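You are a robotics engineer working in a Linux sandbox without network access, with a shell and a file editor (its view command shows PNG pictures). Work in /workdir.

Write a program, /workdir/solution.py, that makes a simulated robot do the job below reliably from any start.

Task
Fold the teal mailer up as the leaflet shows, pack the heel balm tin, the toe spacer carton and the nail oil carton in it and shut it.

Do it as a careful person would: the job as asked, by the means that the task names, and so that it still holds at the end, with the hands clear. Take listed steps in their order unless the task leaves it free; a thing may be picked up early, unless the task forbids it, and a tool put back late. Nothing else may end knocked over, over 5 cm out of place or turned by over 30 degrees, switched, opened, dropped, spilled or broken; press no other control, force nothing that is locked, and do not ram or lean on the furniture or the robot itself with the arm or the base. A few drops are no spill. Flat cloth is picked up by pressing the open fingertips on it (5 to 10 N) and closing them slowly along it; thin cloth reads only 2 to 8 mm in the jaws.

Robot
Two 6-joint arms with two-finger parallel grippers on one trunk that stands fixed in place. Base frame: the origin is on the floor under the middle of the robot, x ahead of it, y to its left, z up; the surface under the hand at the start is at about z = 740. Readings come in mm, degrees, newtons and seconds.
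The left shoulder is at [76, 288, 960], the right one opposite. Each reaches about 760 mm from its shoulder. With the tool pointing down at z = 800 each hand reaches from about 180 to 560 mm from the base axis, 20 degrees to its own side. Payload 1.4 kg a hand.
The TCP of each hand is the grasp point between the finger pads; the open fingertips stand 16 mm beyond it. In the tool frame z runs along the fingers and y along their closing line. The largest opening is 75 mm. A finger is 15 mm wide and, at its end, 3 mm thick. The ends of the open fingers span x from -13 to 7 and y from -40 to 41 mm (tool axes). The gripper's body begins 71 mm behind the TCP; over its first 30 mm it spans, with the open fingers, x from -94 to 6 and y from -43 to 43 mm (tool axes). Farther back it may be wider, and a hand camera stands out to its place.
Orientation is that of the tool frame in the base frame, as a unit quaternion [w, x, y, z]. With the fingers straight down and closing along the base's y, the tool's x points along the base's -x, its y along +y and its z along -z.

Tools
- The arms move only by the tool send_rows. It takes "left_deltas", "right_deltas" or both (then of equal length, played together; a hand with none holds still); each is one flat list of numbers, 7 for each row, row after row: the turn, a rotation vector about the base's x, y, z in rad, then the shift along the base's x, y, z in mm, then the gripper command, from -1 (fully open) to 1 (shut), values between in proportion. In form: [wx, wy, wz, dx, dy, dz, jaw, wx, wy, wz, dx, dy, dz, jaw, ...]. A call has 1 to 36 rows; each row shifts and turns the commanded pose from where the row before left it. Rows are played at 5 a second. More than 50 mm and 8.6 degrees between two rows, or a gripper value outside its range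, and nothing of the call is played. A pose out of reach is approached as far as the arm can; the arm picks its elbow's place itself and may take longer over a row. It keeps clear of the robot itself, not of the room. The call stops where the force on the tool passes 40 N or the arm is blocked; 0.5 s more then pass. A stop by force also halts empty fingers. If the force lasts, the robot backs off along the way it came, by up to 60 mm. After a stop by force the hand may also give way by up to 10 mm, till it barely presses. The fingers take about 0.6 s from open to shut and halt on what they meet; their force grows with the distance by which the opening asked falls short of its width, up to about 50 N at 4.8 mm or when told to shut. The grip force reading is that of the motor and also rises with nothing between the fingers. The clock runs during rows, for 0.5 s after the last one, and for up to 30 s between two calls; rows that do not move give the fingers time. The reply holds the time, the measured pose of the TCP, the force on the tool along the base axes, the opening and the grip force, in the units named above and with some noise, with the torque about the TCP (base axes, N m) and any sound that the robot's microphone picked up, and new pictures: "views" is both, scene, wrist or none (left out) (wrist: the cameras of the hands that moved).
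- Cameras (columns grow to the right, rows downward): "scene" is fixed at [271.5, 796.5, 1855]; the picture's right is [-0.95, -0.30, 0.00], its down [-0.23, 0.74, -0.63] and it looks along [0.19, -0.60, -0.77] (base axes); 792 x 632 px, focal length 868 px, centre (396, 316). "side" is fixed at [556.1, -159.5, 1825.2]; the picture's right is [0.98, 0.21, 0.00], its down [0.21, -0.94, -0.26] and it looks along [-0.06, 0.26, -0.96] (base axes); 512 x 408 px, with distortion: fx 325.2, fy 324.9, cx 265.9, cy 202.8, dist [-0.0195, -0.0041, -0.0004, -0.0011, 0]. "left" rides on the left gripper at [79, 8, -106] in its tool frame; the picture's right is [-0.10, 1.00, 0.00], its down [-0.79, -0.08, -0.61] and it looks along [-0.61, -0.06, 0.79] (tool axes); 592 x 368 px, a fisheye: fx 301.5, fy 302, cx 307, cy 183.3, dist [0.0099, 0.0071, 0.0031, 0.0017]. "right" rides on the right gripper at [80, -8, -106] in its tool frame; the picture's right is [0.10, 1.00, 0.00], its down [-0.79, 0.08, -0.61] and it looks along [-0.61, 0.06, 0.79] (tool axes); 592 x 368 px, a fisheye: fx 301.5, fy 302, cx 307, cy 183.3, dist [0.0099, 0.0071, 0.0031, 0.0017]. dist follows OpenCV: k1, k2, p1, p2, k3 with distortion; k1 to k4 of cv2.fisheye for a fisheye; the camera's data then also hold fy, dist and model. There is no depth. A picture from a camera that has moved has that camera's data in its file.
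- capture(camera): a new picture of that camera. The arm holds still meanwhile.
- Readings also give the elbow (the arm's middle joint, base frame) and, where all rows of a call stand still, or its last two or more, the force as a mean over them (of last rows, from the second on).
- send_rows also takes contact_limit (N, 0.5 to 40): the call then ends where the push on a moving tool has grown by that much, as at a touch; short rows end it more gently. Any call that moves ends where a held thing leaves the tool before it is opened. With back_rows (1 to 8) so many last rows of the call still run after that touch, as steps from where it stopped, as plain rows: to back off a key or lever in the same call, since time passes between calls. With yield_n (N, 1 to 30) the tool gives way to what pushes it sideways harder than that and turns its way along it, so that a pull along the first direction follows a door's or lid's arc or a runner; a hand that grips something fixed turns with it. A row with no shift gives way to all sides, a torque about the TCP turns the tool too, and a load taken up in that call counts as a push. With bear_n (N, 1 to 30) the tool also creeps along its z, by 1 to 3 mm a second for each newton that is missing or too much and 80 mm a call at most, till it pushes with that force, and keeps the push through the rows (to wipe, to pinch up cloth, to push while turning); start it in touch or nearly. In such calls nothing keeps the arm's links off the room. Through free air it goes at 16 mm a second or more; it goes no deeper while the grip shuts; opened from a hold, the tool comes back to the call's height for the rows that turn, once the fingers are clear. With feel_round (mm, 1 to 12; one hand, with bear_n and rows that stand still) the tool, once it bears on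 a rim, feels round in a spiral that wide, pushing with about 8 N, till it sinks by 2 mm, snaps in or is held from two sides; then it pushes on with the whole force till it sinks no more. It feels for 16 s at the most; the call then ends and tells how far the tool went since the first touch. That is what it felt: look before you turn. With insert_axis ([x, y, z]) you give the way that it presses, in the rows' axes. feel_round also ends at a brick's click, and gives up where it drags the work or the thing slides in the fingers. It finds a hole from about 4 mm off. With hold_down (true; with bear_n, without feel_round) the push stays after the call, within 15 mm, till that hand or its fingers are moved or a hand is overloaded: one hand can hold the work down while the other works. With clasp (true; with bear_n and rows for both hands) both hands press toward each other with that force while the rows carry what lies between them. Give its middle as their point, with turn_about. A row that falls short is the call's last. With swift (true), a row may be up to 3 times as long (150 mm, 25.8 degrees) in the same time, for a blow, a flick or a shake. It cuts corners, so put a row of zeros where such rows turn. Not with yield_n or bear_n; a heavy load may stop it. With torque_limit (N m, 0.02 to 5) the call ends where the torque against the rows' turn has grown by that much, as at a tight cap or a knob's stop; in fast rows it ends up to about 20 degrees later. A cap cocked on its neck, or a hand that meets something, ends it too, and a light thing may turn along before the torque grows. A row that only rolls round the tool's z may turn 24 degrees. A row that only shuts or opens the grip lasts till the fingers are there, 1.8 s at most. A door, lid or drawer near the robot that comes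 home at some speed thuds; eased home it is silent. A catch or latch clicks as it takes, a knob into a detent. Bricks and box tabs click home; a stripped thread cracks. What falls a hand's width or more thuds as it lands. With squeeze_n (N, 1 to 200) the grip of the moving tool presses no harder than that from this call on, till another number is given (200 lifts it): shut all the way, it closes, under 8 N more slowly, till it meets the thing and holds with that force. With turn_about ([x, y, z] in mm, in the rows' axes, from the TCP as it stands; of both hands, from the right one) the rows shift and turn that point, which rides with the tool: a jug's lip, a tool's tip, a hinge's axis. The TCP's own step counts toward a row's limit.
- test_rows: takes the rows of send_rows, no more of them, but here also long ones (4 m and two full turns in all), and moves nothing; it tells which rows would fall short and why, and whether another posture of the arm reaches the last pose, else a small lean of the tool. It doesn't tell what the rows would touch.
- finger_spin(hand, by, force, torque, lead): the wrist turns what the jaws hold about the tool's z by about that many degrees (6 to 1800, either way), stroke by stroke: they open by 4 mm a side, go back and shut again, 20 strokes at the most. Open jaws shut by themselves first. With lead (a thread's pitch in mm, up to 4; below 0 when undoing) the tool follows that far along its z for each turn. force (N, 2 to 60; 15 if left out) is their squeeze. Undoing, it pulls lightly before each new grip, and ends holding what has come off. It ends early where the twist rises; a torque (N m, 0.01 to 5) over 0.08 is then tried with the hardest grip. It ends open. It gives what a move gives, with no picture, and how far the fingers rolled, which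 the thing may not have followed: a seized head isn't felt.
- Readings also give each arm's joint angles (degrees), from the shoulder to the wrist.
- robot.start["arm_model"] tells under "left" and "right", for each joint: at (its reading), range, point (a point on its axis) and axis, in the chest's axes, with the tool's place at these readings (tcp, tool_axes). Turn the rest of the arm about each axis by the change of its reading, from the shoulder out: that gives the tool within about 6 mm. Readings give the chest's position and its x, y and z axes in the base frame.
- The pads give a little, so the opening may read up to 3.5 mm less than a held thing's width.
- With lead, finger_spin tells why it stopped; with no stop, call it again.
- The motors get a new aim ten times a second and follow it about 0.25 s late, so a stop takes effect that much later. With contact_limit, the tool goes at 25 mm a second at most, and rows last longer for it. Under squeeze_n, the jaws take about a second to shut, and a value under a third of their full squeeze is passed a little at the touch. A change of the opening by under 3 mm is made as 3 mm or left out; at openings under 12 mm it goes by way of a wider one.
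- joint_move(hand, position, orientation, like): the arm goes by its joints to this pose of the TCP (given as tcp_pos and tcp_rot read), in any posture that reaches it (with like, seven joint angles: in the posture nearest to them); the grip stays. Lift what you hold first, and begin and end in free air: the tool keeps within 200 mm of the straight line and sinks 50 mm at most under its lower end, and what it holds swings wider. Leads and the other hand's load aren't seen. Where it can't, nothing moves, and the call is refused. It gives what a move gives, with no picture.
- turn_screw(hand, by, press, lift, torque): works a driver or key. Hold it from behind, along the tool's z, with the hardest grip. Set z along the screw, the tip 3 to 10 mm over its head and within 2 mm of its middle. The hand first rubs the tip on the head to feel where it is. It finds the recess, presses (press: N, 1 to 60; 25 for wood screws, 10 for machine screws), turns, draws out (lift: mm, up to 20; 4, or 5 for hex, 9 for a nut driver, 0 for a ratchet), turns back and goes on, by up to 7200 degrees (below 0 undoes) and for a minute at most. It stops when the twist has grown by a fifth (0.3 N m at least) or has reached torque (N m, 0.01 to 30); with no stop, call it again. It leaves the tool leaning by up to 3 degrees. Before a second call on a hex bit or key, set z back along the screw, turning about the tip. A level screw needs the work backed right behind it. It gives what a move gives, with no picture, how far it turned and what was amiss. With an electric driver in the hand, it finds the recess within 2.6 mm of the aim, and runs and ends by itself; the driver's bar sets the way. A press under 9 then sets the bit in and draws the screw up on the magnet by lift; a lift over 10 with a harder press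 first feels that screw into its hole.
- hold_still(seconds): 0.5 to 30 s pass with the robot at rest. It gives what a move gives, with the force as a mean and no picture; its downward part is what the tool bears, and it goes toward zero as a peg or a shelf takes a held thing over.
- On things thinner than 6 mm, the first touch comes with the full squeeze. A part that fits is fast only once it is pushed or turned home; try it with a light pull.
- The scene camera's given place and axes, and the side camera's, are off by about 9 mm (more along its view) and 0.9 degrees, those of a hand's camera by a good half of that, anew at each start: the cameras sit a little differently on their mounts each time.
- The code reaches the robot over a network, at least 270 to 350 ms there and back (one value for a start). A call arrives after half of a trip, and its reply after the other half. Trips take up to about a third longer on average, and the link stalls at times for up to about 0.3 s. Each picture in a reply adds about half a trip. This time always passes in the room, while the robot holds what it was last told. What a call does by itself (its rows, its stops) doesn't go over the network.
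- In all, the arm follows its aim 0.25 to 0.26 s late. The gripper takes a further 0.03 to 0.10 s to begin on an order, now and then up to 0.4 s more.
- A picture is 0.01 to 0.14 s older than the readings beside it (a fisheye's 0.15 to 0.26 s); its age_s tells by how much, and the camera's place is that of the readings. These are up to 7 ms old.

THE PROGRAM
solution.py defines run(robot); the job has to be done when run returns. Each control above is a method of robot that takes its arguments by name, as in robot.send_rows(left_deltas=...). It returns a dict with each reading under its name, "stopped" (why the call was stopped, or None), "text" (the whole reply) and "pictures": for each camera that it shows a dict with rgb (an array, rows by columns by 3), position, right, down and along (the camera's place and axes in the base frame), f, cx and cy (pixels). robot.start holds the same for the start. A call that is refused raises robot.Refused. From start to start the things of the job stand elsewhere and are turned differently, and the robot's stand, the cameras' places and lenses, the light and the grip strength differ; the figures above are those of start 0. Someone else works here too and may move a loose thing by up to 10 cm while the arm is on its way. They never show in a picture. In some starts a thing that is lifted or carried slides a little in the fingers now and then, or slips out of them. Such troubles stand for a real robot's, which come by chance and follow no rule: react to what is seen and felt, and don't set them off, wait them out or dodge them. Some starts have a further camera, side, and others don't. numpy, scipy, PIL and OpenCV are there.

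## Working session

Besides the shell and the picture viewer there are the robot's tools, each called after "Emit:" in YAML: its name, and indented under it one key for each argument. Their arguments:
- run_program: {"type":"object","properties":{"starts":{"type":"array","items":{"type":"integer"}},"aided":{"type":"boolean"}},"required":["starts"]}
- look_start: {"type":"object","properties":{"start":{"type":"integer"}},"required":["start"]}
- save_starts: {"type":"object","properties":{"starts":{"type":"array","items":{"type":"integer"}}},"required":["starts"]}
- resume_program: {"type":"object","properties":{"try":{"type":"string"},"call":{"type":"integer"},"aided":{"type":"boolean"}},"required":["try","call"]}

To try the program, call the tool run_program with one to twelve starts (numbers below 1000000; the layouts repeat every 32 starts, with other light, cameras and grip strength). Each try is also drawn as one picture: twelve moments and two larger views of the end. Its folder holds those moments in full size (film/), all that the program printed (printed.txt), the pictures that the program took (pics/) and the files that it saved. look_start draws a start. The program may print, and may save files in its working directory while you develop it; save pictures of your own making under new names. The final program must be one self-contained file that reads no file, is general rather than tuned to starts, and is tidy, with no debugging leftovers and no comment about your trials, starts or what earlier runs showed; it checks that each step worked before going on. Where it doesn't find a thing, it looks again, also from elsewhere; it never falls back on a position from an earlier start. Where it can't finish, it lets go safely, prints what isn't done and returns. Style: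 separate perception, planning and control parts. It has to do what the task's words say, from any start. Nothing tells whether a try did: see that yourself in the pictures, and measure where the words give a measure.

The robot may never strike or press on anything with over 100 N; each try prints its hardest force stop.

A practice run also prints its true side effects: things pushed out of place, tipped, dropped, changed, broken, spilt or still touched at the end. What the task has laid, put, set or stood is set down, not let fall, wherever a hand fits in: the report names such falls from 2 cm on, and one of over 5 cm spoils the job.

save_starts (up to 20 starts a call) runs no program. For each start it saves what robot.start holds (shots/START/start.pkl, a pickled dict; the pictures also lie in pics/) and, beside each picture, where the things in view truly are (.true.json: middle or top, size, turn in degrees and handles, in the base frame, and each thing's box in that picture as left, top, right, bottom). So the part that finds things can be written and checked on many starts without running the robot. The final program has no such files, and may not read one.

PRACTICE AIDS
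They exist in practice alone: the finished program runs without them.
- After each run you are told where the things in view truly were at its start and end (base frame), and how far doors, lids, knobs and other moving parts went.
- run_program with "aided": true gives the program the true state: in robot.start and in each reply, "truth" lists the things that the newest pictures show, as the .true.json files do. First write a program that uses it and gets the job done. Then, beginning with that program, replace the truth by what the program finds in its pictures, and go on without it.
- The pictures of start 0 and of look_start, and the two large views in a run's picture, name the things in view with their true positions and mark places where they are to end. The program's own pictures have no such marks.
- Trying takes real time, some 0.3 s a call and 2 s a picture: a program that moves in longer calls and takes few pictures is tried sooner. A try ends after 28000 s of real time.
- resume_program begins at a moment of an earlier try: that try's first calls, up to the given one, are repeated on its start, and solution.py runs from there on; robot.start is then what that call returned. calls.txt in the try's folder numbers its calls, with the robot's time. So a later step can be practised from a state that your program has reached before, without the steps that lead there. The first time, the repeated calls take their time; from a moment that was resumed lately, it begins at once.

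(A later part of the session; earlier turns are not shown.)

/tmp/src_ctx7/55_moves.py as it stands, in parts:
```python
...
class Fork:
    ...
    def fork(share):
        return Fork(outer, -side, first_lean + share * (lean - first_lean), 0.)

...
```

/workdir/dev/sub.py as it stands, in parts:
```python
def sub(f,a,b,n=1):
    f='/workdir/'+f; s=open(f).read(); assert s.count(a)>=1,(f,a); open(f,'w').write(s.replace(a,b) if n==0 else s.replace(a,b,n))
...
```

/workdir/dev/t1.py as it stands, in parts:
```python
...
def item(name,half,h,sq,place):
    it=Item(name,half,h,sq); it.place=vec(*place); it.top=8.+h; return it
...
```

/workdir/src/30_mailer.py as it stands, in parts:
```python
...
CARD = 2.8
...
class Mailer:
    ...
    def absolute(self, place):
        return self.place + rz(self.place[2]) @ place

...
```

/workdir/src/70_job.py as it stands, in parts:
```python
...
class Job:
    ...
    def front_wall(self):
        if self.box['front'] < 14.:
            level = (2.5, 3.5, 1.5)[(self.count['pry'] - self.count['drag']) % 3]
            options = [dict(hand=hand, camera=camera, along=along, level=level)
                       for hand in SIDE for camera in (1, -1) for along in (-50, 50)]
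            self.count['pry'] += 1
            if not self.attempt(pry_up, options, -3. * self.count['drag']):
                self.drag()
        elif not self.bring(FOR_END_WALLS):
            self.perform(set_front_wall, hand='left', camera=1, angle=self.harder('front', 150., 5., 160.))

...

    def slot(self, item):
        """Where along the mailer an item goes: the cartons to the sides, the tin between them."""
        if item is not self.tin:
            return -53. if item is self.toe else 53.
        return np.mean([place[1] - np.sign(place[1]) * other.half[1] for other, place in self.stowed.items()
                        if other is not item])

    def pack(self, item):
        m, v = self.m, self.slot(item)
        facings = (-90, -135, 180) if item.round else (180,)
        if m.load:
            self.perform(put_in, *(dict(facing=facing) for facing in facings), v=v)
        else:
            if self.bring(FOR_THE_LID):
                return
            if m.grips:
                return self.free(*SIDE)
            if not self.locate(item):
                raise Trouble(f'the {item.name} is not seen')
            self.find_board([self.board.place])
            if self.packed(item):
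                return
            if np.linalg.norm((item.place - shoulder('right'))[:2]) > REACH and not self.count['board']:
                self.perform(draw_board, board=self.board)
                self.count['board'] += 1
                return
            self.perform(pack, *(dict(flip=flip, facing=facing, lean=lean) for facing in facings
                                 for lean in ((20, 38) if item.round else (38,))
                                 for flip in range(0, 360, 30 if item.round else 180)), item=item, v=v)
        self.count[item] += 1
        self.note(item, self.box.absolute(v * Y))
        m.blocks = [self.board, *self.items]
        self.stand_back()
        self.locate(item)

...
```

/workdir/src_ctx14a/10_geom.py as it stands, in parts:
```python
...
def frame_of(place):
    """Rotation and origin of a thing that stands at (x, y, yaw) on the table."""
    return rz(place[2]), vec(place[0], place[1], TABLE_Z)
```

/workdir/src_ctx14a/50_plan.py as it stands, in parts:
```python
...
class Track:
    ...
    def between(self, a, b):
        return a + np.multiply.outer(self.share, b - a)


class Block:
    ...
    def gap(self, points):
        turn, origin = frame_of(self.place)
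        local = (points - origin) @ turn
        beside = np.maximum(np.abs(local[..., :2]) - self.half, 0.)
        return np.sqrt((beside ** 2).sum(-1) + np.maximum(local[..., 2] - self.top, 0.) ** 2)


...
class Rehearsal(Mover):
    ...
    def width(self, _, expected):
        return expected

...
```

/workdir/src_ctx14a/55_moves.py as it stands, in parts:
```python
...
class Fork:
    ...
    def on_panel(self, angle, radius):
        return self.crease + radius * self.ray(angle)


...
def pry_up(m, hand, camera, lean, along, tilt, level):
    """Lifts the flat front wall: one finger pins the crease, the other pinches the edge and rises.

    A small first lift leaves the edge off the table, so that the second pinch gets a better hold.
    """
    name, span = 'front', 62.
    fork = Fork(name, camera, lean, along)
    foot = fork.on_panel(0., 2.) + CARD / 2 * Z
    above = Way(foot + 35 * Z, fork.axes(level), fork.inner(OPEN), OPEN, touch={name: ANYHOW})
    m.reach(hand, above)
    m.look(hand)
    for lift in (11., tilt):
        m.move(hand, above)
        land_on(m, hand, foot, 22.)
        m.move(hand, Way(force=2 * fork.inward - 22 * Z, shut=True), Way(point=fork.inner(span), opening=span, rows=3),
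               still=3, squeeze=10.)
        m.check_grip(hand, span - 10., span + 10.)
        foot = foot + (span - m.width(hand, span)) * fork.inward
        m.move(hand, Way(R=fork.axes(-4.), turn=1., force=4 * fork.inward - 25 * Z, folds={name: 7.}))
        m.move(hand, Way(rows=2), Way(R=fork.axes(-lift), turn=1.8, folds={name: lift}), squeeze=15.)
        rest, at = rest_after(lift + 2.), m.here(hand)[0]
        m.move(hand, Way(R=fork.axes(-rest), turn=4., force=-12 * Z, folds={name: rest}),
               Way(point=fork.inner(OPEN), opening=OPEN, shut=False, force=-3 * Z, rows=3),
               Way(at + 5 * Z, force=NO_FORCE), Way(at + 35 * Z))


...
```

```bash
cd /workdir && python3 - <<'E'
exec(open('/workdir/dev/sub.py').read())
sub('src/70_job.py','(2.5, 3.5, 1.5)','(3.2, 4.2, 2.2)')
sub('src/55_moves.py','for lift in (11., tilt):','for lift in (16., tilt):')
sub('src/55_moves.py','foot = fork.on_panel(0., 2.) + CARD','foot = fork.on_panel(0., 3.) + CARD')
sub('src/55_moves.py','foot = foot + (span - m.width(hand, span))','foot = foot + .8 * (span - m.width(hand, span))')
between('src/70_job.py','    def slot(self, item):','    def pack(self, item):','''    def slot(self, item):
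        """Where along the mailer an item has most room: a carton goes to one side, the tin anywhere."""
        def room(v):
            spot = frame_of(self.box.absolute(v * Y))[1]
            return min((other.gap(spot) for other in self.stowed if other is not item), default=0.)

        return max(np.arange(-50., 51.) if item.round else (-53., 53.), key=room)

''')
E
sed -n '/^class Block/,/^class Item/p' src/50_plan.py; sh mk.sh "MAXTRY=12" && python3 dev/dry.py 5 2>&1 | tail -3 | cut -c1-300
```

```text
class Block:
    """Something on the table that the hands and the mailer have to keep clear of."""

    def __init__(self, place, half, top):
        self.place, self.half, self.top = np.array(place, float), np.array(half, float), top

    def gap(self, points):
        turn, origin = frame_of(self.place)
        local = (points - origin) @ turn
        beside = np.maximum(np.abs(local[..., :2]) - self.half, 0.)
        return np.sqrt((beside ** 2).sum(-1) + np.maximum(local[..., 2] - self.top, 0.) ** 2)


class Item(Block):
5 ok [] 22s robot 626s calls 206 pics 143 [415 120  89] [370 170  -3] [380  70   0] [400  85   3]
```

Emit:
run_program:
  starts: [32,37,39,40,41,42,43,44,45,46,47,48]
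  aided: true

```text
start 32: the program ran to its end; ended at 850 s after 368 calls; force stops 0; side effects: none; picture: runs/069_start32/film.png
truly, at the start (base frame, mm): teal mailer middle [357.0, 34.0, 741.0], turned -76.0 degrees; heel balm tin middle [579.0, -226.0, 756.0], turned 132.0 degrees; teal mailer inside top [360.0, 35.0, 743.0], turned -76.0 degrees; toe spacer carton middle [524.0, -285.0, 756.0], turned 137.0 degrees; nail oil carton middle [473.0, -340.0, 757.0], turned 142.0 degrees; teal mailer front wall middle [266.0, 12.0, 741.0], turned to 0.0 degrees (shut 90.0, open 0.0); teal mailer left front ear middle [237.0, 136.0, 741.0], turned to -0.0 degrees (shut 90.0, open 0.0); teal mailer left outer wall middle [325.0, 165.0, 741.0], turned to 0.0 degrees (shut 90.0, open 0.0); teal mailer right front ear middle [298.0, -111.0, 741.0], turned to -0.0 degrees (shut 90.0, open 0.0); teal mailer left wall top middle [316.0, 199.0, 741.0], turned to 0.0 degrees (shut 90.0, open 0.0); teal mailer right outer wall middle [389.0, -97.0, 741.0], turned to 0.0 degrees (shut 90.0, open 0.0); teal mailer back wall middle [447.0, 56.0, 741.0], turned to -0.0 degrees (shut 90.0, open 0.0); teal mailer left inner wall middle [308.0, 232.0, 741.0], turned to 0.0 degrees (shut 90.0, open 0.0); teal mailer right wall top middle [397.0, -131.0, 741.0], turned to 0.0 degrees (shut 90.0, open 0.0); teal mailer left back ear middle [415.0, 180.0, 741.0], turned to 0.0 degrees (shut 90.0, open 0.0); teal mailer right inner wall middle [405.0, -164.0, 741.0], turned to 0.0 degrees (shut 90.0, open 0.0)
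truly, at the end (base frame, mm): teal mailer middle [379.0, 91.0, 741.0], turned -85.0 degrees; heel balm tin middle [380.0, 91.0, 751.0], turned 135.0 degrees; teal mailer inside top [383.0, 91.0, 743.0], turned -85.0 degrees; toe spacer carton middle [390.0, 33.0, 751.0], turned -174.0 degrees; nail oil carton middle [379.0, 146.0, 752.0], turned -172.0 degrees; teal mailer left wall top middle [370.0, 190.0, 805.0], turned to 81.4 degrees (shut 90.0, open 0.0); teal mailer left outer wall middle [370.0, 194.0, 773.0], turned to 89.6 degrees (shut 90.0, open 0.0); teal mailer left front ear middle [336.0, 187.0, 772.0], turned to 89.5 degrees (shut 90.0, open 0.0); teal mailer left lid wing middle [371.0, 182.0, 779.0], turned to 90.8 degrees (shut 90.0, open 0.0); teal mailer left inner wall middle [371.0, 187.0, 775.0], turned to 97.9 degrees (shut 90.0, open 0.0); teal mailer left back ear middle [404.0, 193.0, 771.0], turned to 89.6 degrees (shut 90.0, open 0.0); order board middle [526.0, -283.0, 744.0], turned 137.0 degrees; teal mailer lid middle [380.0, 91.0, 802.0], turned to 91.1 degrees (shut 90.0, open 0.0); teal mailer front wall middle [318.0, 85.0, 773.0], turned to 89.3 degrees (shut 90.0, open 0.0); teal mailer tuck flap middle [321.0, 85.0, 772.0], turned to 88.5 degrees (shut 90.0, open 0.0); teal mailer back wall middle [440.0, 96.0, 773.0], turned to 91.1 degrees (shut 90.0, open 0.0)
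truly, parts that move: teal mailer front wall turns from 90 (shut) to 0 (open) degrees: 0 at the start, 0 to 144.3 on the way, 89.3 at the end; teal mailer left front ear turns from 90 (shut) to 0 (open) degrees: -0 at the start, -13.3 to 171.5 on the way, 89.5 at the end; teal mailer left outer wall turns from 90 (shut) to 0 (open) degrees: 0 at the start, 0 to 90.4 on the way, 89.6 at the end; teal mailer right front ear turns from 90 (shut) to 0 (open) degrees: -0 at the start, -13.3 to 167.5 on the way, 89.5 at the end; teal mailer left wall top turns from 90 (shut) to 0 (open) degrees: 0 at the start, 0 to 98.3 on the way, 81.4 at the end; teal mailer right outer wall turns from 90 (shut) to 0 (open) degrees: 0 at the start, 0 to 90.4 on the way, 89.6 at the end; teal mailer back wall turns from 90 (shut) to 0 (open) degrees: -0 at the start, -0.3 to 158.2 on the way, 91.1 at the end; teal mailer left inner wall turns from 90 (shut) to 0 (open) degrees: 0 at the start, 0 to 110.3 on the way, 97.9 at the end
UNDONE []
wall 23:15:41 23:43:43 calls 368 time 847.9 real 1681

start 37: the program ran to its end; ended at 923 s after 402 calls; force stops 0; side effects: none; picture: runs/069_start37/film.png
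truly, at the start (base frame, mm): teal mailer middle [393.0, 211.0, 741.0], turned -78.0 degrees; heel balm tin middle [478.0, -283.0, 756.0], turned 33.0 degrees; teal mailer inside top [397.0, 212.0, 743.0], turned -78.0 degrees; toe spacer carton middle [428.0, -219.0, 756.0], turned 38.0 degrees; nail oil carton middle [382.0, -160.0, 757.0], turned 43.0 degrees; order board middle [430.0, -221.0, 744.0], turned 38.0 degrees; teal mailer front wall middle [302.0, 191.0, 741.0], turned to 0.0 degrees (shut 90.0, open 0.0); teal mailer right front ear middle [331.0, 67.0, 741.0], turned to -0.0 degrees (shut 90.0, open 0.0); teal mailer right outer wall middle [422.0, 80.0, 741.0], turned to 0.0 degrees (shut 90.0, open 0.0); teal mailer right wall top middle [429.0, 45.0, 741.0], turned to 0.0 degrees (shut 90.0, open 0.0); teal mailer right inner wall middle [437.0, 12.0, 741.0], turned to 0.0 degrees (shut 90.0, open 0.0); teal mailer left front ear middle [276.0, 316.0, 741.0], turned to -0.0 degrees (shut 90.0, open 0.0); teal mailer back wall middle [484.0, 231.0, 741.0], turned to -0.0 degrees (shut 90.0, open 0.0); teal mailer right back ear middle [510.0, 107.0, 741.0], turned to 0.0 degrees (shut 90.0, open 0.0); teal mailer left outer wall middle [363.0, 343.0, 741.0], turned to 0.0 degrees (shut 90.0, open 0.0); teal mailer left wall top middle [356.0, 377.0, 741.0], turned to 0.0 degrees (shut 90.0, open 0.0)
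truly, at the end (base frame, mm): teal mailer middle [379.0, 82.0, 741.0], turned -84.0 degrees; heel balm tin middle [375.0, 87.0, 752.0], turned 8.0 degrees; teal mailer inside top [383.0, 83.0, 743.0], turned -84.0 degrees; toe spacer carton middle [391.0, 30.0, 751.0], turned 4.0 degrees; nail oil carton middle [379.0, 140.0, 752.0], turned 6.0 degrees; teal mailer left wall top middle [369.0, 182.0, 805.0], turned to 81.2 degrees (shut 90.0, open 0.0); teal mailer left outer wall middle [369.0, 185.0, 773.0], turned to 89.6 degrees (shut 90.0, open 0.0); teal mailer left front ear middle [335.0, 179.0, 772.0], turned to 89.5 degrees (shut 90.0, open 0.0); teal mailer left lid wing middle [370.0, 174.0, 779.0], turned to 89.8 degrees (shut 90.0, open 0.0); teal mailer left inner wall middle [369.0, 178.0, 775.0], turned to 98.1 degrees (shut 90.0, open 0.0); teal mailer left back ear middle [402.0, 185.0, 771.0], turned to 89.6 degrees (shut 90.0, open 0.0); order board middle [430.0, -221.0, 744.0], turned 38.0 degrees; teal mailer lid middle [379.0, 82.0, 802.0], turned to 91.0 degrees (shut 90.0, open 0.0); teal mailer front wall middle [317.0, 76.0, 773.0], turned to 89.2 degrees (shut 90.0, open 0.0); teal mailer tuck flap middle [320.0, 77.0, 772.0], turned to 88.6 degrees (shut 90.0, open 0.0); teal mailer back wall middle [439.0, 88.0, 773.0], turned to 91.2 degrees (shut 90.0, open 0.0)
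truly, parts that move: teal mailer front wall turns from 90 (shut) to 0 (open) degrees: 0 at the start, 0 to 144.3 on the way, 89.2 at the end; teal mailer right front ear turns from 90 (shut) to 0 (open) degrees: -0 at the start, -13.3 to 167.6 on the way, 89.5 at the end; teal mailer right outer wall turns from 90 (shut) to 0 (open) degrees: 0 at the start, 0 to 90.4 on the way, 89.6 at the end; teal mailer right wall top turns from 90 (shut) to 0 (open) degrees: 0 at the start, 0 to 92.2 on the way, 87.3 at the end; teal mailer right inner wall turns from 90 (shut) to 0 (open) degrees: 0 at the start, 0 to 111.2 on the way, 92 at the end; teal mailer left front ear turns from 90 (shut) to 0 (open) degrees: -0 at the start, -13.3 to 162.4 on the way, 89.5 at the end; teal mailer back wall turns from 90 (shut) to 0 (open) degrees: -0 at the start, -0.1 to 155.7 on the way, 91.2 at the end; teal mailer right back ear turns from 90 (shut) to 0 (open) degrees: 0 at the start, -52.1 to 154.7 on the way, 89.6 at the end
UNDONE []
wall 23:15:45 23:45:42 calls 402 time 920.8 real 1797

start 39: the program ran to its end; ended at 837 s after 382 calls; force stops 0; side effects: none; picture: runs/069_start39/film.png
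truly, at the start (base frame, mm): teal mailer middle [374.0, 121.0, 741.0], turned -104.0 degrees; heel balm tin middle [421.0, -224.0, 756.0], turned -153.0 degrees; teal mailer inside top [378.0, 120.0, 743.0], turned -104.0 degrees; toe spacer carton middle [464.0, -293.0, 756.0], turned -148.0 degrees; nail oil carton middle [504.0, -356.0, 757.0], turned -143.0 degrees; teal mailer front wall middle [284.0, 143.0, 741.0], turned to 0.0 degrees (shut 90.0, open 0.0); teal mailer right front ear middle [255.0, 19.0, 741.0], turned to -0.0 degrees (shut 90.0, open 0.0); teal mailer right outer wall middle [342.0, -10.0, 741.0], turned to 0.0 degrees (shut 90.0, open 0.0); teal mailer right wall top middle [334.0, -44.0, 741.0], turned to 0.0 degrees (shut 90.0, open 0.0); teal mailer back wall middle [465.0, 99.0, 741.0], turned to -0.0 degrees (shut 90.0, open 0.0); teal mailer right back ear middle [433.0, -24.0, 741.0], turned to 0.0 degrees (shut 90.0, open 0.0); teal mailer right inner wall middle [326.0, -77.0, 741.0], turned to 0.0 degrees (shut 90.0, open 0.0); teal mailer left front ear middle [315.0, 267.0, 741.0], turned to -0.0 degrees (shut 90.0, open 0.0); teal mailer left outer wall middle [406.0, 252.0, 741.0], turned to 0.0 degrees (shut 90.0, open 0.0); teal mailer left wall top middle [414.0, 286.0, 741.0], turned to 0.0 degrees (shut 90.0, open 0.0); teal mailer left back ear middle [493.0, 223.0, 741.0], turned to 0.0 degrees (shut 90.0, open 0.0)
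truly, at the end (base frame, mm): teal mailer middle [403.0, 74.0, 741.0], turned -90.0 degrees; heel balm tin middle [403.0, 72.0, 752.0], turned 154.0 degrees; teal mailer inside top [407.0, 74.0, 743.0], turned -90.0 degrees; toe spacer carton middle [412.0, 13.0, 751.0], turned -180.0 degrees; nail oil carton middle [409.0, 127.0, 752.0], turned -180.0 degrees; teal mailer left wall top middle [402.0, 174.0, 805.0], turned to 84.0 degrees (shut 90.0, open 0.0); order board middle [466.0, -294.0, 744.0], turned -147.0 degrees; teal mailer left front ear middle [368.0, 174.0, 772.0], turned to 89.5 degrees (shut 90.0, open 0.0); teal mailer left outer wall middle [402.0, 178.0, 773.0], turned to 89.6 degrees (shut 90.0, open 0.0); teal mailer left lid wing middle [403.0, 166.0, 779.0], turned to 90.1 degrees (shut 90.0, open 0.0); teal mailer left inner wall middle [402.0, 171.0, 774.0], turned to 95.3 degrees (shut 90.0, open 0.0); teal mailer left back ear middle [436.0, 175.0, 771.0], turned to 89.6 degrees (shut 90.0, open 0.0); teal mailer lid middle [403.0, 74.0, 802.0], turned to 91.1 degrees (shut 90.0, open 0.0); teal mailer front wall middle [341.0, 74.0, 773.0], turned to 89.3 degrees (shut 90.0, open 0.0); teal mailer tuck flap middle [344.0, 74.0, 772.0], turned to 88.5 degrees (shut 90.0, open 0.0); teal mailer right wall top middle [404.0, -26.0, 805.0], turned to 89.1 degrees (shut 90.0, open 0.0)
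truly, parts that move: teal mailer front wall turns from 90 (shut) to 0 (open) degrees: 0 at the start, 0 to 144.4 on the way, 89.3 at the end; teal mailer right front ear turns from 90 (shut) to 0 (open) degrees: -0 at the start, -13.4 to 166.9 on the way, 89.5 at the end; teal mailer right outer wall turns from 90 (shut) to 0 (open) degrees: 0 at the start, 0 to 90.3 on the way, 89.6 at the end; teal mailer right wall top turns from 90 (shut) to 0 (open) degrees: 0 at the start, 0 to 92.8 on the way, 89.1 at the end; teal mailer back wall turns from 90 (shut) to 0 (open) degrees: -0 at the start, -0.1 to 157.6 on the way, 91.1 at the end; teal mailer right back ear turns from 90 (shut) to 0 (open) degrees: 0 at the start, -57.9 to 155.5 on the way, 89.5 at the end; teal mailer right inner wall turns from 90 (shut) to 0 (open) degrees: 0 at the start, 0 to 110.9 on the way, 90.3 at the end; teal mailer left front ear turns from 90 (shut) to 0 (open) degrees: -0 at the start, -13.4 to 164.4 on the way, 89.5 at the end
pack the nail oil carton: the right fingers stand 0 mm apart, not 24 to 35
pack the heel balm tin: the right arm was stopped: stopped in row 6 (right hand): the held thing left the tool; the commanded pose is now the measured one
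UNDONE []
wall 23:15:03 23:42:21 calls 382 time 835.5 real 1638

start 40: the program ran to its end; ended at 1087 s after 472 calls; force stops 0; side effects: none; picture: runs/069_start40/film.png
truly, at the start (base frame, mm): teal mailer middle [355.0, 279.0, 741.0], turned -89.0 degrees; heel balm tin middle [345.0, -125.0, 756.0], turned -76.0 degrees; teal mailer inside top [359.0, 279.0, 743.0], turned -89.0 degrees; toe spacer carton middle [421.0, -98.0, 756.0], turned -70.0 degrees; nail oil carton middle [492.0, -73.0, 757.0], turned -65.0 degrees; teal mailer front wall middle [262.0, 278.0, 741.0], turned to 0.0 degrees (shut 90.0, open 0.0); teal mailer right front ear middle [264.0, 150.0, 741.0], turned to 0.0 degrees (shut 90.0, open 0.0); teal mailer right outer wall middle [356.0, 144.0, 741.0], turned to 0.0 degrees (shut 90.0, open 0.0); teal mailer right wall top middle [356.0, 109.0, 741.0], turned to 0.0 degrees (shut 90.0, open 0.0); teal mailer back wall middle [448.0, 280.0, 741.0], turned to -0.0 degrees (shut 90.0, open 0.0); teal mailer right back ear middle [448.0, 152.0, 741.0], turned to 0.0 degrees (shut 90.0, open 0.0); teal mailer right inner wall middle [357.0, 74.0, 741.0], turned to 0.0 degrees (shut 90.0, open 0.0); teal mailer left front ear middle [262.0, 405.0, 741.0], turned to 0.0 degrees (shut 90.0, open 0.0); teal mailer left outer wall middle [353.0, 414.0, 741.0], turned to 0.0 degrees (shut 90.0, open 0.0); teal mailer left back ear middle [445.0, 407.0, 741.0], turned to 0.0 degrees (shut 90.0, open 0.0); teal mailer left wall top middle [353.0, 448.0, 741.0], turned to 0.0 degrees (shut 90.0, open 0.0)
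truly, at the end (base frame, mm): teal mailer middle [370.0, 113.0, 741.0], turned -85.0 degrees; heel balm tin middle [365.0, 113.0, 752.0], turned -129.0 degrees; toe spacer carton middle [379.0, 57.0, 751.0], turned -176.0 degrees; nail oil carton middle [371.0, 165.0, 752.0], turned -175.0 degrees; teal mailer left wall top middle [361.0, 213.0, 805.0], turned to 89.5 degrees (shut 90.0, open 0.0); teal mailer left outer wall middle [361.0, 216.0, 773.0], turned to 89.6 degrees (shut 90.0, open 0.0); teal mailer left front ear middle [327.0, 210.0, 772.0], turned to 89.5 degrees (shut 90.0, open 0.0); teal mailer left lid wing middle [362.0, 205.0, 779.0], turned to 90.2 degrees (shut 90.0, open 0.0); teal mailer left inner wall middle [362.0, 209.0, 774.0], turned to 89.8 degrees (shut 90.0, open 0.0); teal mailer left back ear middle [395.0, 216.0, 771.0], turned to 89.6 degrees (shut 90.0, open 0.0); teal mailer lid middle [370.0, 113.0, 802.0], turned to 91.1 degrees (shut 90.0, open 0.0); teal mailer front wall middle [308.0, 108.0, 773.0], turned to 89.3 degrees (shut 90.0, open 0.0); teal mailer tuck flap middle [311.0, 108.0, 772.0], turned to 88.5 degrees (shut 90.0, open 0.0); teal mailer back wall middle [431.0, 118.0, 773.0], turned to 91.1 degrees (shut 90.0, open 0.0); order board middle [419.0, -99.0, 744.0], turned -70.0 degrees; teal mailer right wall top middle [379.0, 13.0, 805.0], turned to 89.3 degrees (shut 90.0, open 0.0)
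truly, parts that move: teal mailer front wall turns from 90 (shut) to 0 (open) degrees: 0 at the start, 0 to 144.7 on the way, 89.3 at the end; teal mailer right front ear turns from 90 (shut) to 0 (open) degrees: 0 at the start, -14 to 168.5 on the way, 89.5 at the end; teal mailer right outer wall turns from 90 (shut) to 0 (open) degrees: 0 at the start, 0 to 90.4 on the way, 89.6 at the end; teal mailer right wall top turns from 90 (shut) to 0 (open) degrees: 0 at the start, 0 to 97.3 on the way, 89.3 at the end; teal mailer back wall turns from 90 (shut) to 0 (open) degrees: -0 at the start, -0.5 to 158.9 on the way, 91.1 at the end; teal mailer right back ear turns from 90 (shut) to 0 (open) degrees: 0 at the start, -62 to 158 on the way, 89.5 at the end; teal mailer right inner wall turns from 90 (shut) to 0 (open) degrees: 0 at the start, 0 to 109.4 on the way, 90 at the end; teal mailer left front ear turns from 90 (shut) to 0 (open) degrees: 0 at the start, -14 to 168.1 on the way, 89.5 at the end
UNDONE []
wall 23:15:03 23:48:53 calls 472 time 1085.0 real 2030

start 41: the program ran to its end; ended at 832 s after 381 calls; force stops 0; side effects: none; picture: runs/069_start41/film.png
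truly, at the start (base frame, mm): teal mailer middle [471.0, 69.0, 741.0], turned -57.0 degrees; heel balm tin middle [597.0, -354.0, 756.0], turned 59.0 degrees; teal mailer inside top [475.0, 71.0, 743.0], turned -57.0 degrees; toe spacer carton middle [524.0, -319.0, 756.0], turned 65.0 degrees; nail oil carton middle [456.0, -287.0, 757.0], turned 70.0 degrees; teal mailer left front ear middle [325.0, 125.0, 741.0], turned to -0.0 degrees (shut 90.0, open 0.0); teal mailer front wall middle [394.0, 18.0, 741.0], turned to 0.0 degrees (shut 90.0, open 0.0); teal mailer left outer wall middle [397.0, 182.0, 741.0], turned to 0.0 degrees (shut 90.0, open 0.0); teal mailer left wall top middle [378.0, 211.0, 741.0], turned to 0.0 degrees (shut 90.0, open 0.0); teal mailer left inner wall middle [360.0, 239.0, 741.0], turned to 0.0 degrees (shut 90.0, open 0.0); teal mailer right front ear middle [465.0, -88.0, 741.0], turned to -0.0 degrees (shut 90.0, open 0.0); teal mailer left back ear middle [478.0, 226.0, 741.0], turned to 0.0 degrees (shut 90.0, open 0.0); teal mailer back wall middle [549.0, 120.0, 741.0], turned to -0.0 degrees (shut 90.0, open 0.0); teal mailer right outer wall middle [545.0, -44.0, 741.0], turned to 0.0 degrees (shut 90.0, open 0.0); teal mailer right wall top middle [565.0, -73.0, 741.0], turned to 0.0 degrees (shut 90.0, open 0.0); teal mailer right inner wall middle [583.0, -102.0, 741.0], turned to 0.0 degrees (shut 90.0, open 0.0)
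truly, at the end (base frame, mm): teal mailer middle [384.0, 101.0, 741.0], turned -85.0 degrees; heel balm tin middle [385.0, 102.0, 752.0], turned 48.0 degrees; teal mailer inside top [388.0, 101.0, 743.0], turned -85.0 degrees; toe spacer carton middle [393.0, 44.0, 751.0], turned 6.0 degrees; nail oil carton middle [382.0, 157.0, 752.0], turned 6.0 degrees; teal mailer left wall top middle [376.0, 201.0, 805.0], turned to 89.3 degrees (shut 90.0, open 0.0); teal mailer left front ear middle [342.0, 198.0, 772.0], turned to 89.5 degrees (shut 90.0, open 0.0); teal mailer left outer wall middle [376.0, 204.0, 773.0], turned to 89.6 degrees (shut 90.0, open 0.0); teal mailer left lid wing middle [377.0, 192.0, 779.0], turned to 91.4 degrees (shut 90.0, open 0.0); teal mailer left inner wall middle [376.0, 197.0, 774.0], turned to 90.0 degrees (shut 90.0, open 0.0); teal mailer left back ear middle [409.0, 203.0, 771.0], turned to 89.6 degrees (shut 90.0, open 0.0); order board middle [526.0, -321.0, 744.0], turned 65.0 degrees; teal mailer lid middle [384.0, 101.0, 802.0], turned to 91.1 degrees (shut 90.0, open 0.0); teal mailer front wall middle [322.0, 96.0, 773.0], turned to 89.2 degrees (shut 90.0, open 0.0); teal mailer tuck flap middle [325.0, 96.0, 772.0], turned to 88.6 degrees (shut 90.0, open 0.0); teal mailer back wall middle [445.0, 106.0, 773.0], turned to 91.2 degrees (shut 90.0, open 0.0)
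truly, parts that move: teal mailer left front ear turns from 90 (shut) to 0 (open) degrees: -0 at the start, -14.2 to 167.7 on the way, 89.5 at the end; teal mailer front wall turns from 90 (shut) to 0 (open) degrees: 0 at the start, 0 to 145 on the way, 89.2 at the end; teal mailer left outer wall turns from 90 (shut) to 0 (open) degrees: 0 at the start, 0 to 90.4 on the way, 89.6 at the end; teal mailer left wall top turns from 90 (shut) to 0 (open) degrees: 0 at the start, 0 to 98.2 on the way, 89.3 at the end; teal mailer left inner wall turns from 90 (shut) to 0 (open) degrees: 0 at the start, 0 to 110.2 on the way, 90 at the end; teal mailer right front ear turns from 90 (shut) to 0 (open) degrees: -0 at the start, -14.2 to 167.1 on the way, 89.5 at the end; teal mailer left back ear turns from 90 (shut) to 0 (open) degrees: 0 at the start, -53.7 to 161 on the way, 89.6 at the end; teal mailer back wall turns from 90 (shut) to 0 (open) degrees: -0 at the start, -0 to 156.2 on the way, 91.2 at the end
bend the left wing: the mailer is not seen
UNDONE []
wall 23:15:46 23:43:48 calls 381 time 830.3 real 1682

start 42: the program ran to its end; ended at 841 s after 371 calls; force stops 0; side effects: none; picture: runs/069_start42/film.png
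truly, at the start (base frame, mm): teal mailer middle [372.0, 156.0, 741.0], turned -103.0 degrees; heel balm tin middle [511.0, -99.0, 756.0], turned 154.0 degrees; teal mailer inside top [375.0, 155.0, 743.0], turned -103.0 degrees; toe spacer carton middle [482.0, -175.0, 756.0], turned 159.0 degrees; nail oil carton middle [456.0, -245.0, 757.0], turned 164.0 degrees; teal mailer front wall middle [281.0, 176.0, 741.0], turned to 0.0 degrees (shut 90.0, open 0.0); teal mailer left outer wall middle [401.0, 288.0, 741.0], turned to 0.0 degrees (shut 90.0, open 0.0); teal mailer left front ear middle [310.0, 300.0, 741.0], turned to -0.0 degrees (shut 90.0, open 0.0); teal mailer back wall middle [462.0, 135.0, 741.0], turned to -0.0 degrees (shut 90.0, open 0.0); teal mailer left wall top middle [409.0, 322.0, 741.0], turned to 0.0 degrees (shut 90.0, open 0.0); teal mailer left back ear middle [489.0, 260.0, 741.0], turned to 0.0 degrees (shut 90.0, open 0.0); teal mailer right outer wall middle [342.0, 24.0, 741.0], turned to 0.0 degrees (shut 90.0, open 0.0); teal mailer right front ear middle [254.0, 52.0, 741.0], turned to -0.0 degrees (shut 90.0, open 0.0); teal mailer left inner wall middle [417.0, 355.0, 741.0], turned to 0.0 degrees (shut 90.0, open 0.0); teal mailer right back ear middle [433.0, 11.0, 741.0], turned to 0.0 degrees (shut 90.0, open 0.0); teal mailer right wall top middle [334.0, -10.0, 741.0], turned to 0.0 degrees (shut 90.0, open 0.0)
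truly, at the end (base frame, mm): teal mailer middle [377.0, 88.0, 741.0], turned -85.0 degrees; heel balm tin middle [377.0, 92.0, 751.0], turned 167.0 degrees; teal mailer inside top [381.0, 88.0, 743.0], turned -85.0 degrees; toe spacer carton middle [390.0, 33.0, 751.0], turned -179.0 degrees; nail oil carton middle [389.0, 140.0, 752.0], turned -172.0 degrees; teal mailer left wall top middle [368.0, 188.0, 805.0], turned to 85.3 degrees (shut 90.0, open 0.0); teal mailer left outer wall middle [368.0, 191.0, 773.0], turned to 89.6 degrees (shut 90.0, open 0.0); teal mailer left front ear middle [334.0, 185.0, 772.0], turned to 89.5 degrees (shut 90.0, open 0.0); teal mailer left lid wing middle [369.0, 180.0, 779.0], turned to 90.4 degrees (shut 90.0, open 0.0); teal mailer left inner wall middle [368.0, 184.0, 774.0], turned to 94.0 degrees (shut 90.0, open 0.0); teal mailer left back ear middle [401.0, 191.0, 771.0], turned to 89.6 degrees (shut 90.0, open 0.0); teal mailer lid middle [377.0, 88.0, 802.0], turned to 91.1 degrees (shut 90.0, open 0.0); order board middle [483.0, -172.0, 744.0], turned 159.0 degrees; teal mailer front wall middle [315.0, 83.0, 773.0], turned to 89.3 degrees (shut 90.0, open 0.0); teal mailer tuck flap middle [318.0, 83.0, 772.0], turned to 88.5 degrees (shut 90.0, open 0.0); teal mailer back wall middle [437.0, 93.0, 773.0], turned to 91.1 degrees (shut 90.0, open 0.0)
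truly, parts that move: teal mailer front wall turns from 90 (shut) to 0 (open) degrees: 0 at the start, 0 to 144.3 on the way, 89.3 at the end; teal mailer left outer wall turns from 90 (shut) to 0 (open) degrees: 0 at the start, 0 to 90.4 on the way, 89.6 at the end; teal mailer left front ear turns from 90 (shut) to 0 (open) degrees: -0 at the start, -13.5 to 165.9 on the way, 89.5 at the end; teal mailer back wall turns from 90 (shut) to 0 (open) degrees: -0 at the start, -0.2 to 160.7 on the way, 91.1 at the end; teal mailer left wall top turns from 90 (shut) to 0 (open) degrees: 0 at the start, 0 to 98.9 on the way, 85.3 at the end; teal mailer left back ear turns from 90 (shut) to 0 (open) degrees: 0 at the start, -68.2 to 156.2 on the way, 89.6 at the end; teal mailer right outer wall turns from 90 (shut) to 0 (open) degrees: 0 at the start, 0 to 90.4 on the way, 89.6 at the end; teal mailer right front ear turns from 90 (shut) to 0 (open) degrees: -0 at the start, -13.5 to 167.4 on the way, 89.5 at the end
UNDONE []
wall 23:15:23 23:43:37 calls 371 time 838.9 real 1694

start 43: the program ran to its end; ended at 808 s after 364 calls; force stops 0; side effects: none; picture: runs/069_start43/film.png
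truly, at the start (base frame, mm): teal mailer middle [403.0, 0.0, 741.0], turned -55.0 degrees; heel balm tin middle [325.0, -248.0, 756.0], turned -173.0 degrees; teal mailer inside top [406.0, 2.0, 743.0], turned -55.0 degrees; toe spacer carton middle [342.0, -327.0, 756.0], turned -168.0 degrees; nail oil carton middle [358.0, -400.0, 757.0], turned -163.0 degrees; teal mailer left front ear middle [255.0, 52.0, 741.0], turned to -0.0 degrees (shut 90.0, open 0.0); order board middle [341.0, -324.0, 744.0], turned -168.0 degrees; teal mailer front wall middle [327.0, -53.0, 741.0], turned to 0.0 degrees (shut 90.0, open 0.0); teal mailer left outer wall middle [326.0, 110.0, 741.0], turned to 0.0 degrees (shut 90.0, open 0.0); teal mailer left wall top middle [306.0, 139.0, 741.0], turned to 0.0 degrees (shut 90.0, open 0.0); teal mailer left inner wall middle [286.0, 167.0, 741.0], turned to 0.0 degrees (shut 90.0, open 0.0); teal mailer left back ear middle [406.0, 157.0, 741.0], turned to 0.0 degrees (shut 90.0, open 0.0); teal mailer right front ear middle [401.0, -157.0, 741.0], turned to -0.0 degrees (shut 90.0, open 0.0); teal mailer back wall middle [480.0, 53.0, 741.0], turned to -0.0 degrees (shut 90.0, open 0.0); teal mailer right outer wall middle [480.0, -111.0, 741.0], turned to 0.0 degrees (shut 90.0, open 0.0); teal mailer right wall top middle [500.0, -140.0, 741.0], turned to 0.0 degrees (shut 90.0, open 0.0)
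truly, at the end (base frame, mm): teal mailer middle [388.0, 91.0, 741.0], turned -85.0 degrees; heel balm tin middle [382.0, 85.0, 752.0], turned -121.0 degrees; teal mailer inside top [392.0, 91.0, 743.0], turned -85.0 degrees; toe spacer carton middle [402.0, 29.0, 751.0], turned -173.0 degrees; nail oil carton middle [391.0, 145.0, 752.0], turned -174.0 degrees; order board middle [341.0, -324.0, 744.0], turned -168.0 degrees; teal mailer left wall top middle [379.0, 191.0, 805.0], turned to 87.4 degrees (shut 90.0, open 0.0); teal mailer left outer wall middle [379.0, 194.0, 773.0], turned to 89.6 degrees (shut 90.0, open 0.0); teal mailer left front ear middle [345.0, 187.0, 772.0], turned to 89.5 degrees (shut 90.0, open 0.0); teal mailer left lid wing middle [380.0, 183.0, 780.0], turned to 89.9 degrees (shut 90.0, open 0.0); teal mailer left inner wall middle [379.0, 187.0, 774.0], turned to 92.0 degrees (shut 90.0, open 0.0); teal mailer left back ear middle [412.0, 194.0, 771.0], turned to 89.6 degrees (shut 90.0, open 0.0); teal mailer lid middle [389.0, 91.0, 803.0], turned to 90.1 degrees (shut 90.0, open 0.0); teal mailer tuck flap middle [330.0, 85.0, 774.0], turned to 89.5 degrees (shut 90.0, open 0.0); teal mailer front wall middle [327.0, 85.0, 773.0], turned to 89.3 degrees (shut 90.0, open 0.0); teal mailer back wall middle [449.0, 97.0, 773.0], turned to 91.0 degrees (shut 90.0, open 0.0)
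truly, parts that move: teal mailer left front ear turns from 90 (shut) to 0 (open) degrees: -0 at the start, -14.5 to 167.9 on the way, 89.5 at the end; teal mailer front wall turns from 90 (shut) to 0 (open) degrees: 0 at the start, 0 to 144.9 on the way, 89.3 at the end; teal mailer left outer wall turns from 90 (shut) to 0 (open) degrees: 0 at the start, 0 to 90.3 on the way, 89.6 at the end; teal mailer left wall top turns from 90 (shut) to 0 (open) degrees: 0 at the start, 0 to 98.6 on the way, 87.4 at the end; teal mailer left inner wall turns from 90 (shut) to 0 (open) degrees: 0 at the start, 0 to 107.9 on the way, 92 at the end; teal mailer left back ear turns from 90 (shut) to 0 (open) degrees: 0 at the start, -62.8 to 154.4 on the way, 89.6 at the end; teal mailer right front ear turns from 90 (shut) to 0 (open) degrees: -0 at the start, -14.5 to 167.4 on the way, 89.5 at the end; teal mailer back wall turns from 90 (shut) to 0 (open) degrees: -0 at the start, -0.1 to 159.2 on the way, 91 at the end
UNDONE []
wall 23:15:03 23:41:35 calls 364 time 805.8 real 1592

start 44: the program ran to its end; ended at 881 s after 396 calls; force stops 0; side effects: none; picture: runs/069_start44/film.png
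truly, at the start (base frame, mm): teal mailer middle [432.0, 80.0, 741.0], turned -110.0 degrees; heel balm tin middle [512.0, -217.0, 756.0], turned 178.0 degrees; teal mailer inside top [436.0, 79.0, 743.0], turned -110.0 degrees; toe spacer carton middle [516.0, -298.0, 756.0], turned -177.0 degrees; nail oil carton middle [520.0, -373.0, 757.0], turned -172.0 degrees; teal mailer right front ear middle [303.0, -9.0, 741.0], turned to -0.0 degrees (shut 90.0, open 0.0); teal mailer front wall middle [345.0, 111.0, 741.0], turned to 0.0 degrees (shut 90.0, open 0.0); teal mailer right outer wall middle [387.0, -47.0, 741.0], turned to 0.0 degrees (shut 90.0, open 0.0); teal mailer right wall top middle [376.0, -80.0, 741.0], turned to 0.0 degrees (shut 90.0, open 0.0); teal mailer right inner wall middle [364.0, -112.0, 741.0], turned to 0.0 degrees (shut 90.0, open 0.0); teal mailer left front ear middle [388.0, 231.0, 741.0], turned to -0.0 degrees (shut 90.0, open 0.0); teal mailer right back ear middle [476.0, -71.0, 741.0], turned to 0.0 degrees (shut 90.0, open 0.0); teal mailer back wall middle [520.0, 49.0, 741.0], turned to -0.0 degrees (shut 90.0, open 0.0); teal mailer left outer wall middle [477.0, 207.0, 741.0], turned to 0.0 degrees (shut 90.0, open 0.0); teal mailer left wall top middle [489.0, 240.0, 741.0], turned to 0.0 degrees (shut 90.0, open 0.0); teal mailer left back ear middle [561.0, 169.0, 741.0], turned to 0.0 degrees (shut 90.0, open 0.0)
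truly, at the end (base frame, mm): teal mailer middle [371.0, 78.0, 741.0], turned -84.0 degrees; heel balm tin middle [371.0, 76.0, 752.0], turned 141.0 degrees; teal mailer inside top [375.0, 78.0, 743.0], turned -84.0 degrees; toe spacer carton middle [386.0, 20.0, 751.0], turned -172.0 degrees; nail oil carton middle [370.0, 132.0, 752.0], turned -172.0 degrees; teal mailer left wall top middle [360.0, 178.0, 805.0], turned to 87.8 degrees (shut 90.0, open 0.0); teal mailer left outer wall middle [359.0, 181.0, 773.0], turned to 89.6 degrees (shut 90.0, open 0.0); teal mailer left front ear middle [326.0, 174.0, 772.0], turned to 89.5 degrees (shut 90.0, open 0.0); teal mailer left lid wing middle [361.0, 169.0, 779.0], turned to 91.7 degrees (shut 90.0, open 0.0); teal mailer left inner wall middle [360.0, 174.0, 774.0], turned to 91.5 degrees (shut 90.0, open 0.0); teal mailer left back ear middle [393.0, 181.0, 771.0], turned to 89.6 degrees (shut 90.0, open 0.0); order board middle [516.0, -295.0, 744.0], turned -177.0 degrees; teal mailer lid middle [371.0, 78.0, 802.0], turned to 91.0 degrees (shut 90.0, open 0.0); teal mailer front wall middle [309.0, 71.0, 773.0], turned to 89.2 degrees (shut 90.0, open 0.0); teal mailer tuck flap middle [312.0, 72.0, 772.0], turned to 88.6 degrees (shut 90.0, open 0.0); teal mailer right wall top middle [382.0, -22.0, 805.0], turned to 82.0 degrees (shut 90.0, open 0.0)
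truly, parts that move: teal mailer right front ear turns from 90 (shut) to 0 (open) degrees: -0 at the start, -13.6 to 165.7 on the way, 89.5 at the end; teal mailer front wall turns from 90 (shut) to 0 (open) degrees: 0 at the start, 0 to 144.5 on the way, 89.2 at the end; teal mailer right outer wall turns from 90 (shut) to 0 (open) degrees: 0 at the start, 0 to 90.4 on the way, 89.6 at the end; teal mailer right wall top turns from 90 (shut) to 0 (open) degrees: 0 at the start, 0 to 90.5 on the way, 82 at the end; teal mailer right inner wall turns from 90 (shut) to 0 (open) degrees: 0 at the start, 0 to 109.8 on the way, 97.3 at the end; teal mailer left front ear turns from 90 (shut) to 0 (open) degrees: -0 at the start, -13.6 to 164.7 on the way, 89.5 at the end; teal mailer right back ear turns from 90 (shut) to 0 (open) degrees: 0 at the start, -63.3 to 155.1 on the way, 89.6 at the end; teal mailer back wall turns from 90 (shut) to 0 (open) degrees: -0 at the start, -0 to 159.1 on the way, 91.2 at the end
pack the toe spacer carton: the right fingers stand 0 mm apart, not 36 to 47
shut the lid: the lid stops 5 mm short
UNDONE []
wall 23:15:02 23:43:27 calls 396 time 879.1 real 1705

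start 45: the program ran to its end; ended at 861 s after 380 calls; force stops 0; side effects: none; picture: runs/069_start45/film.png
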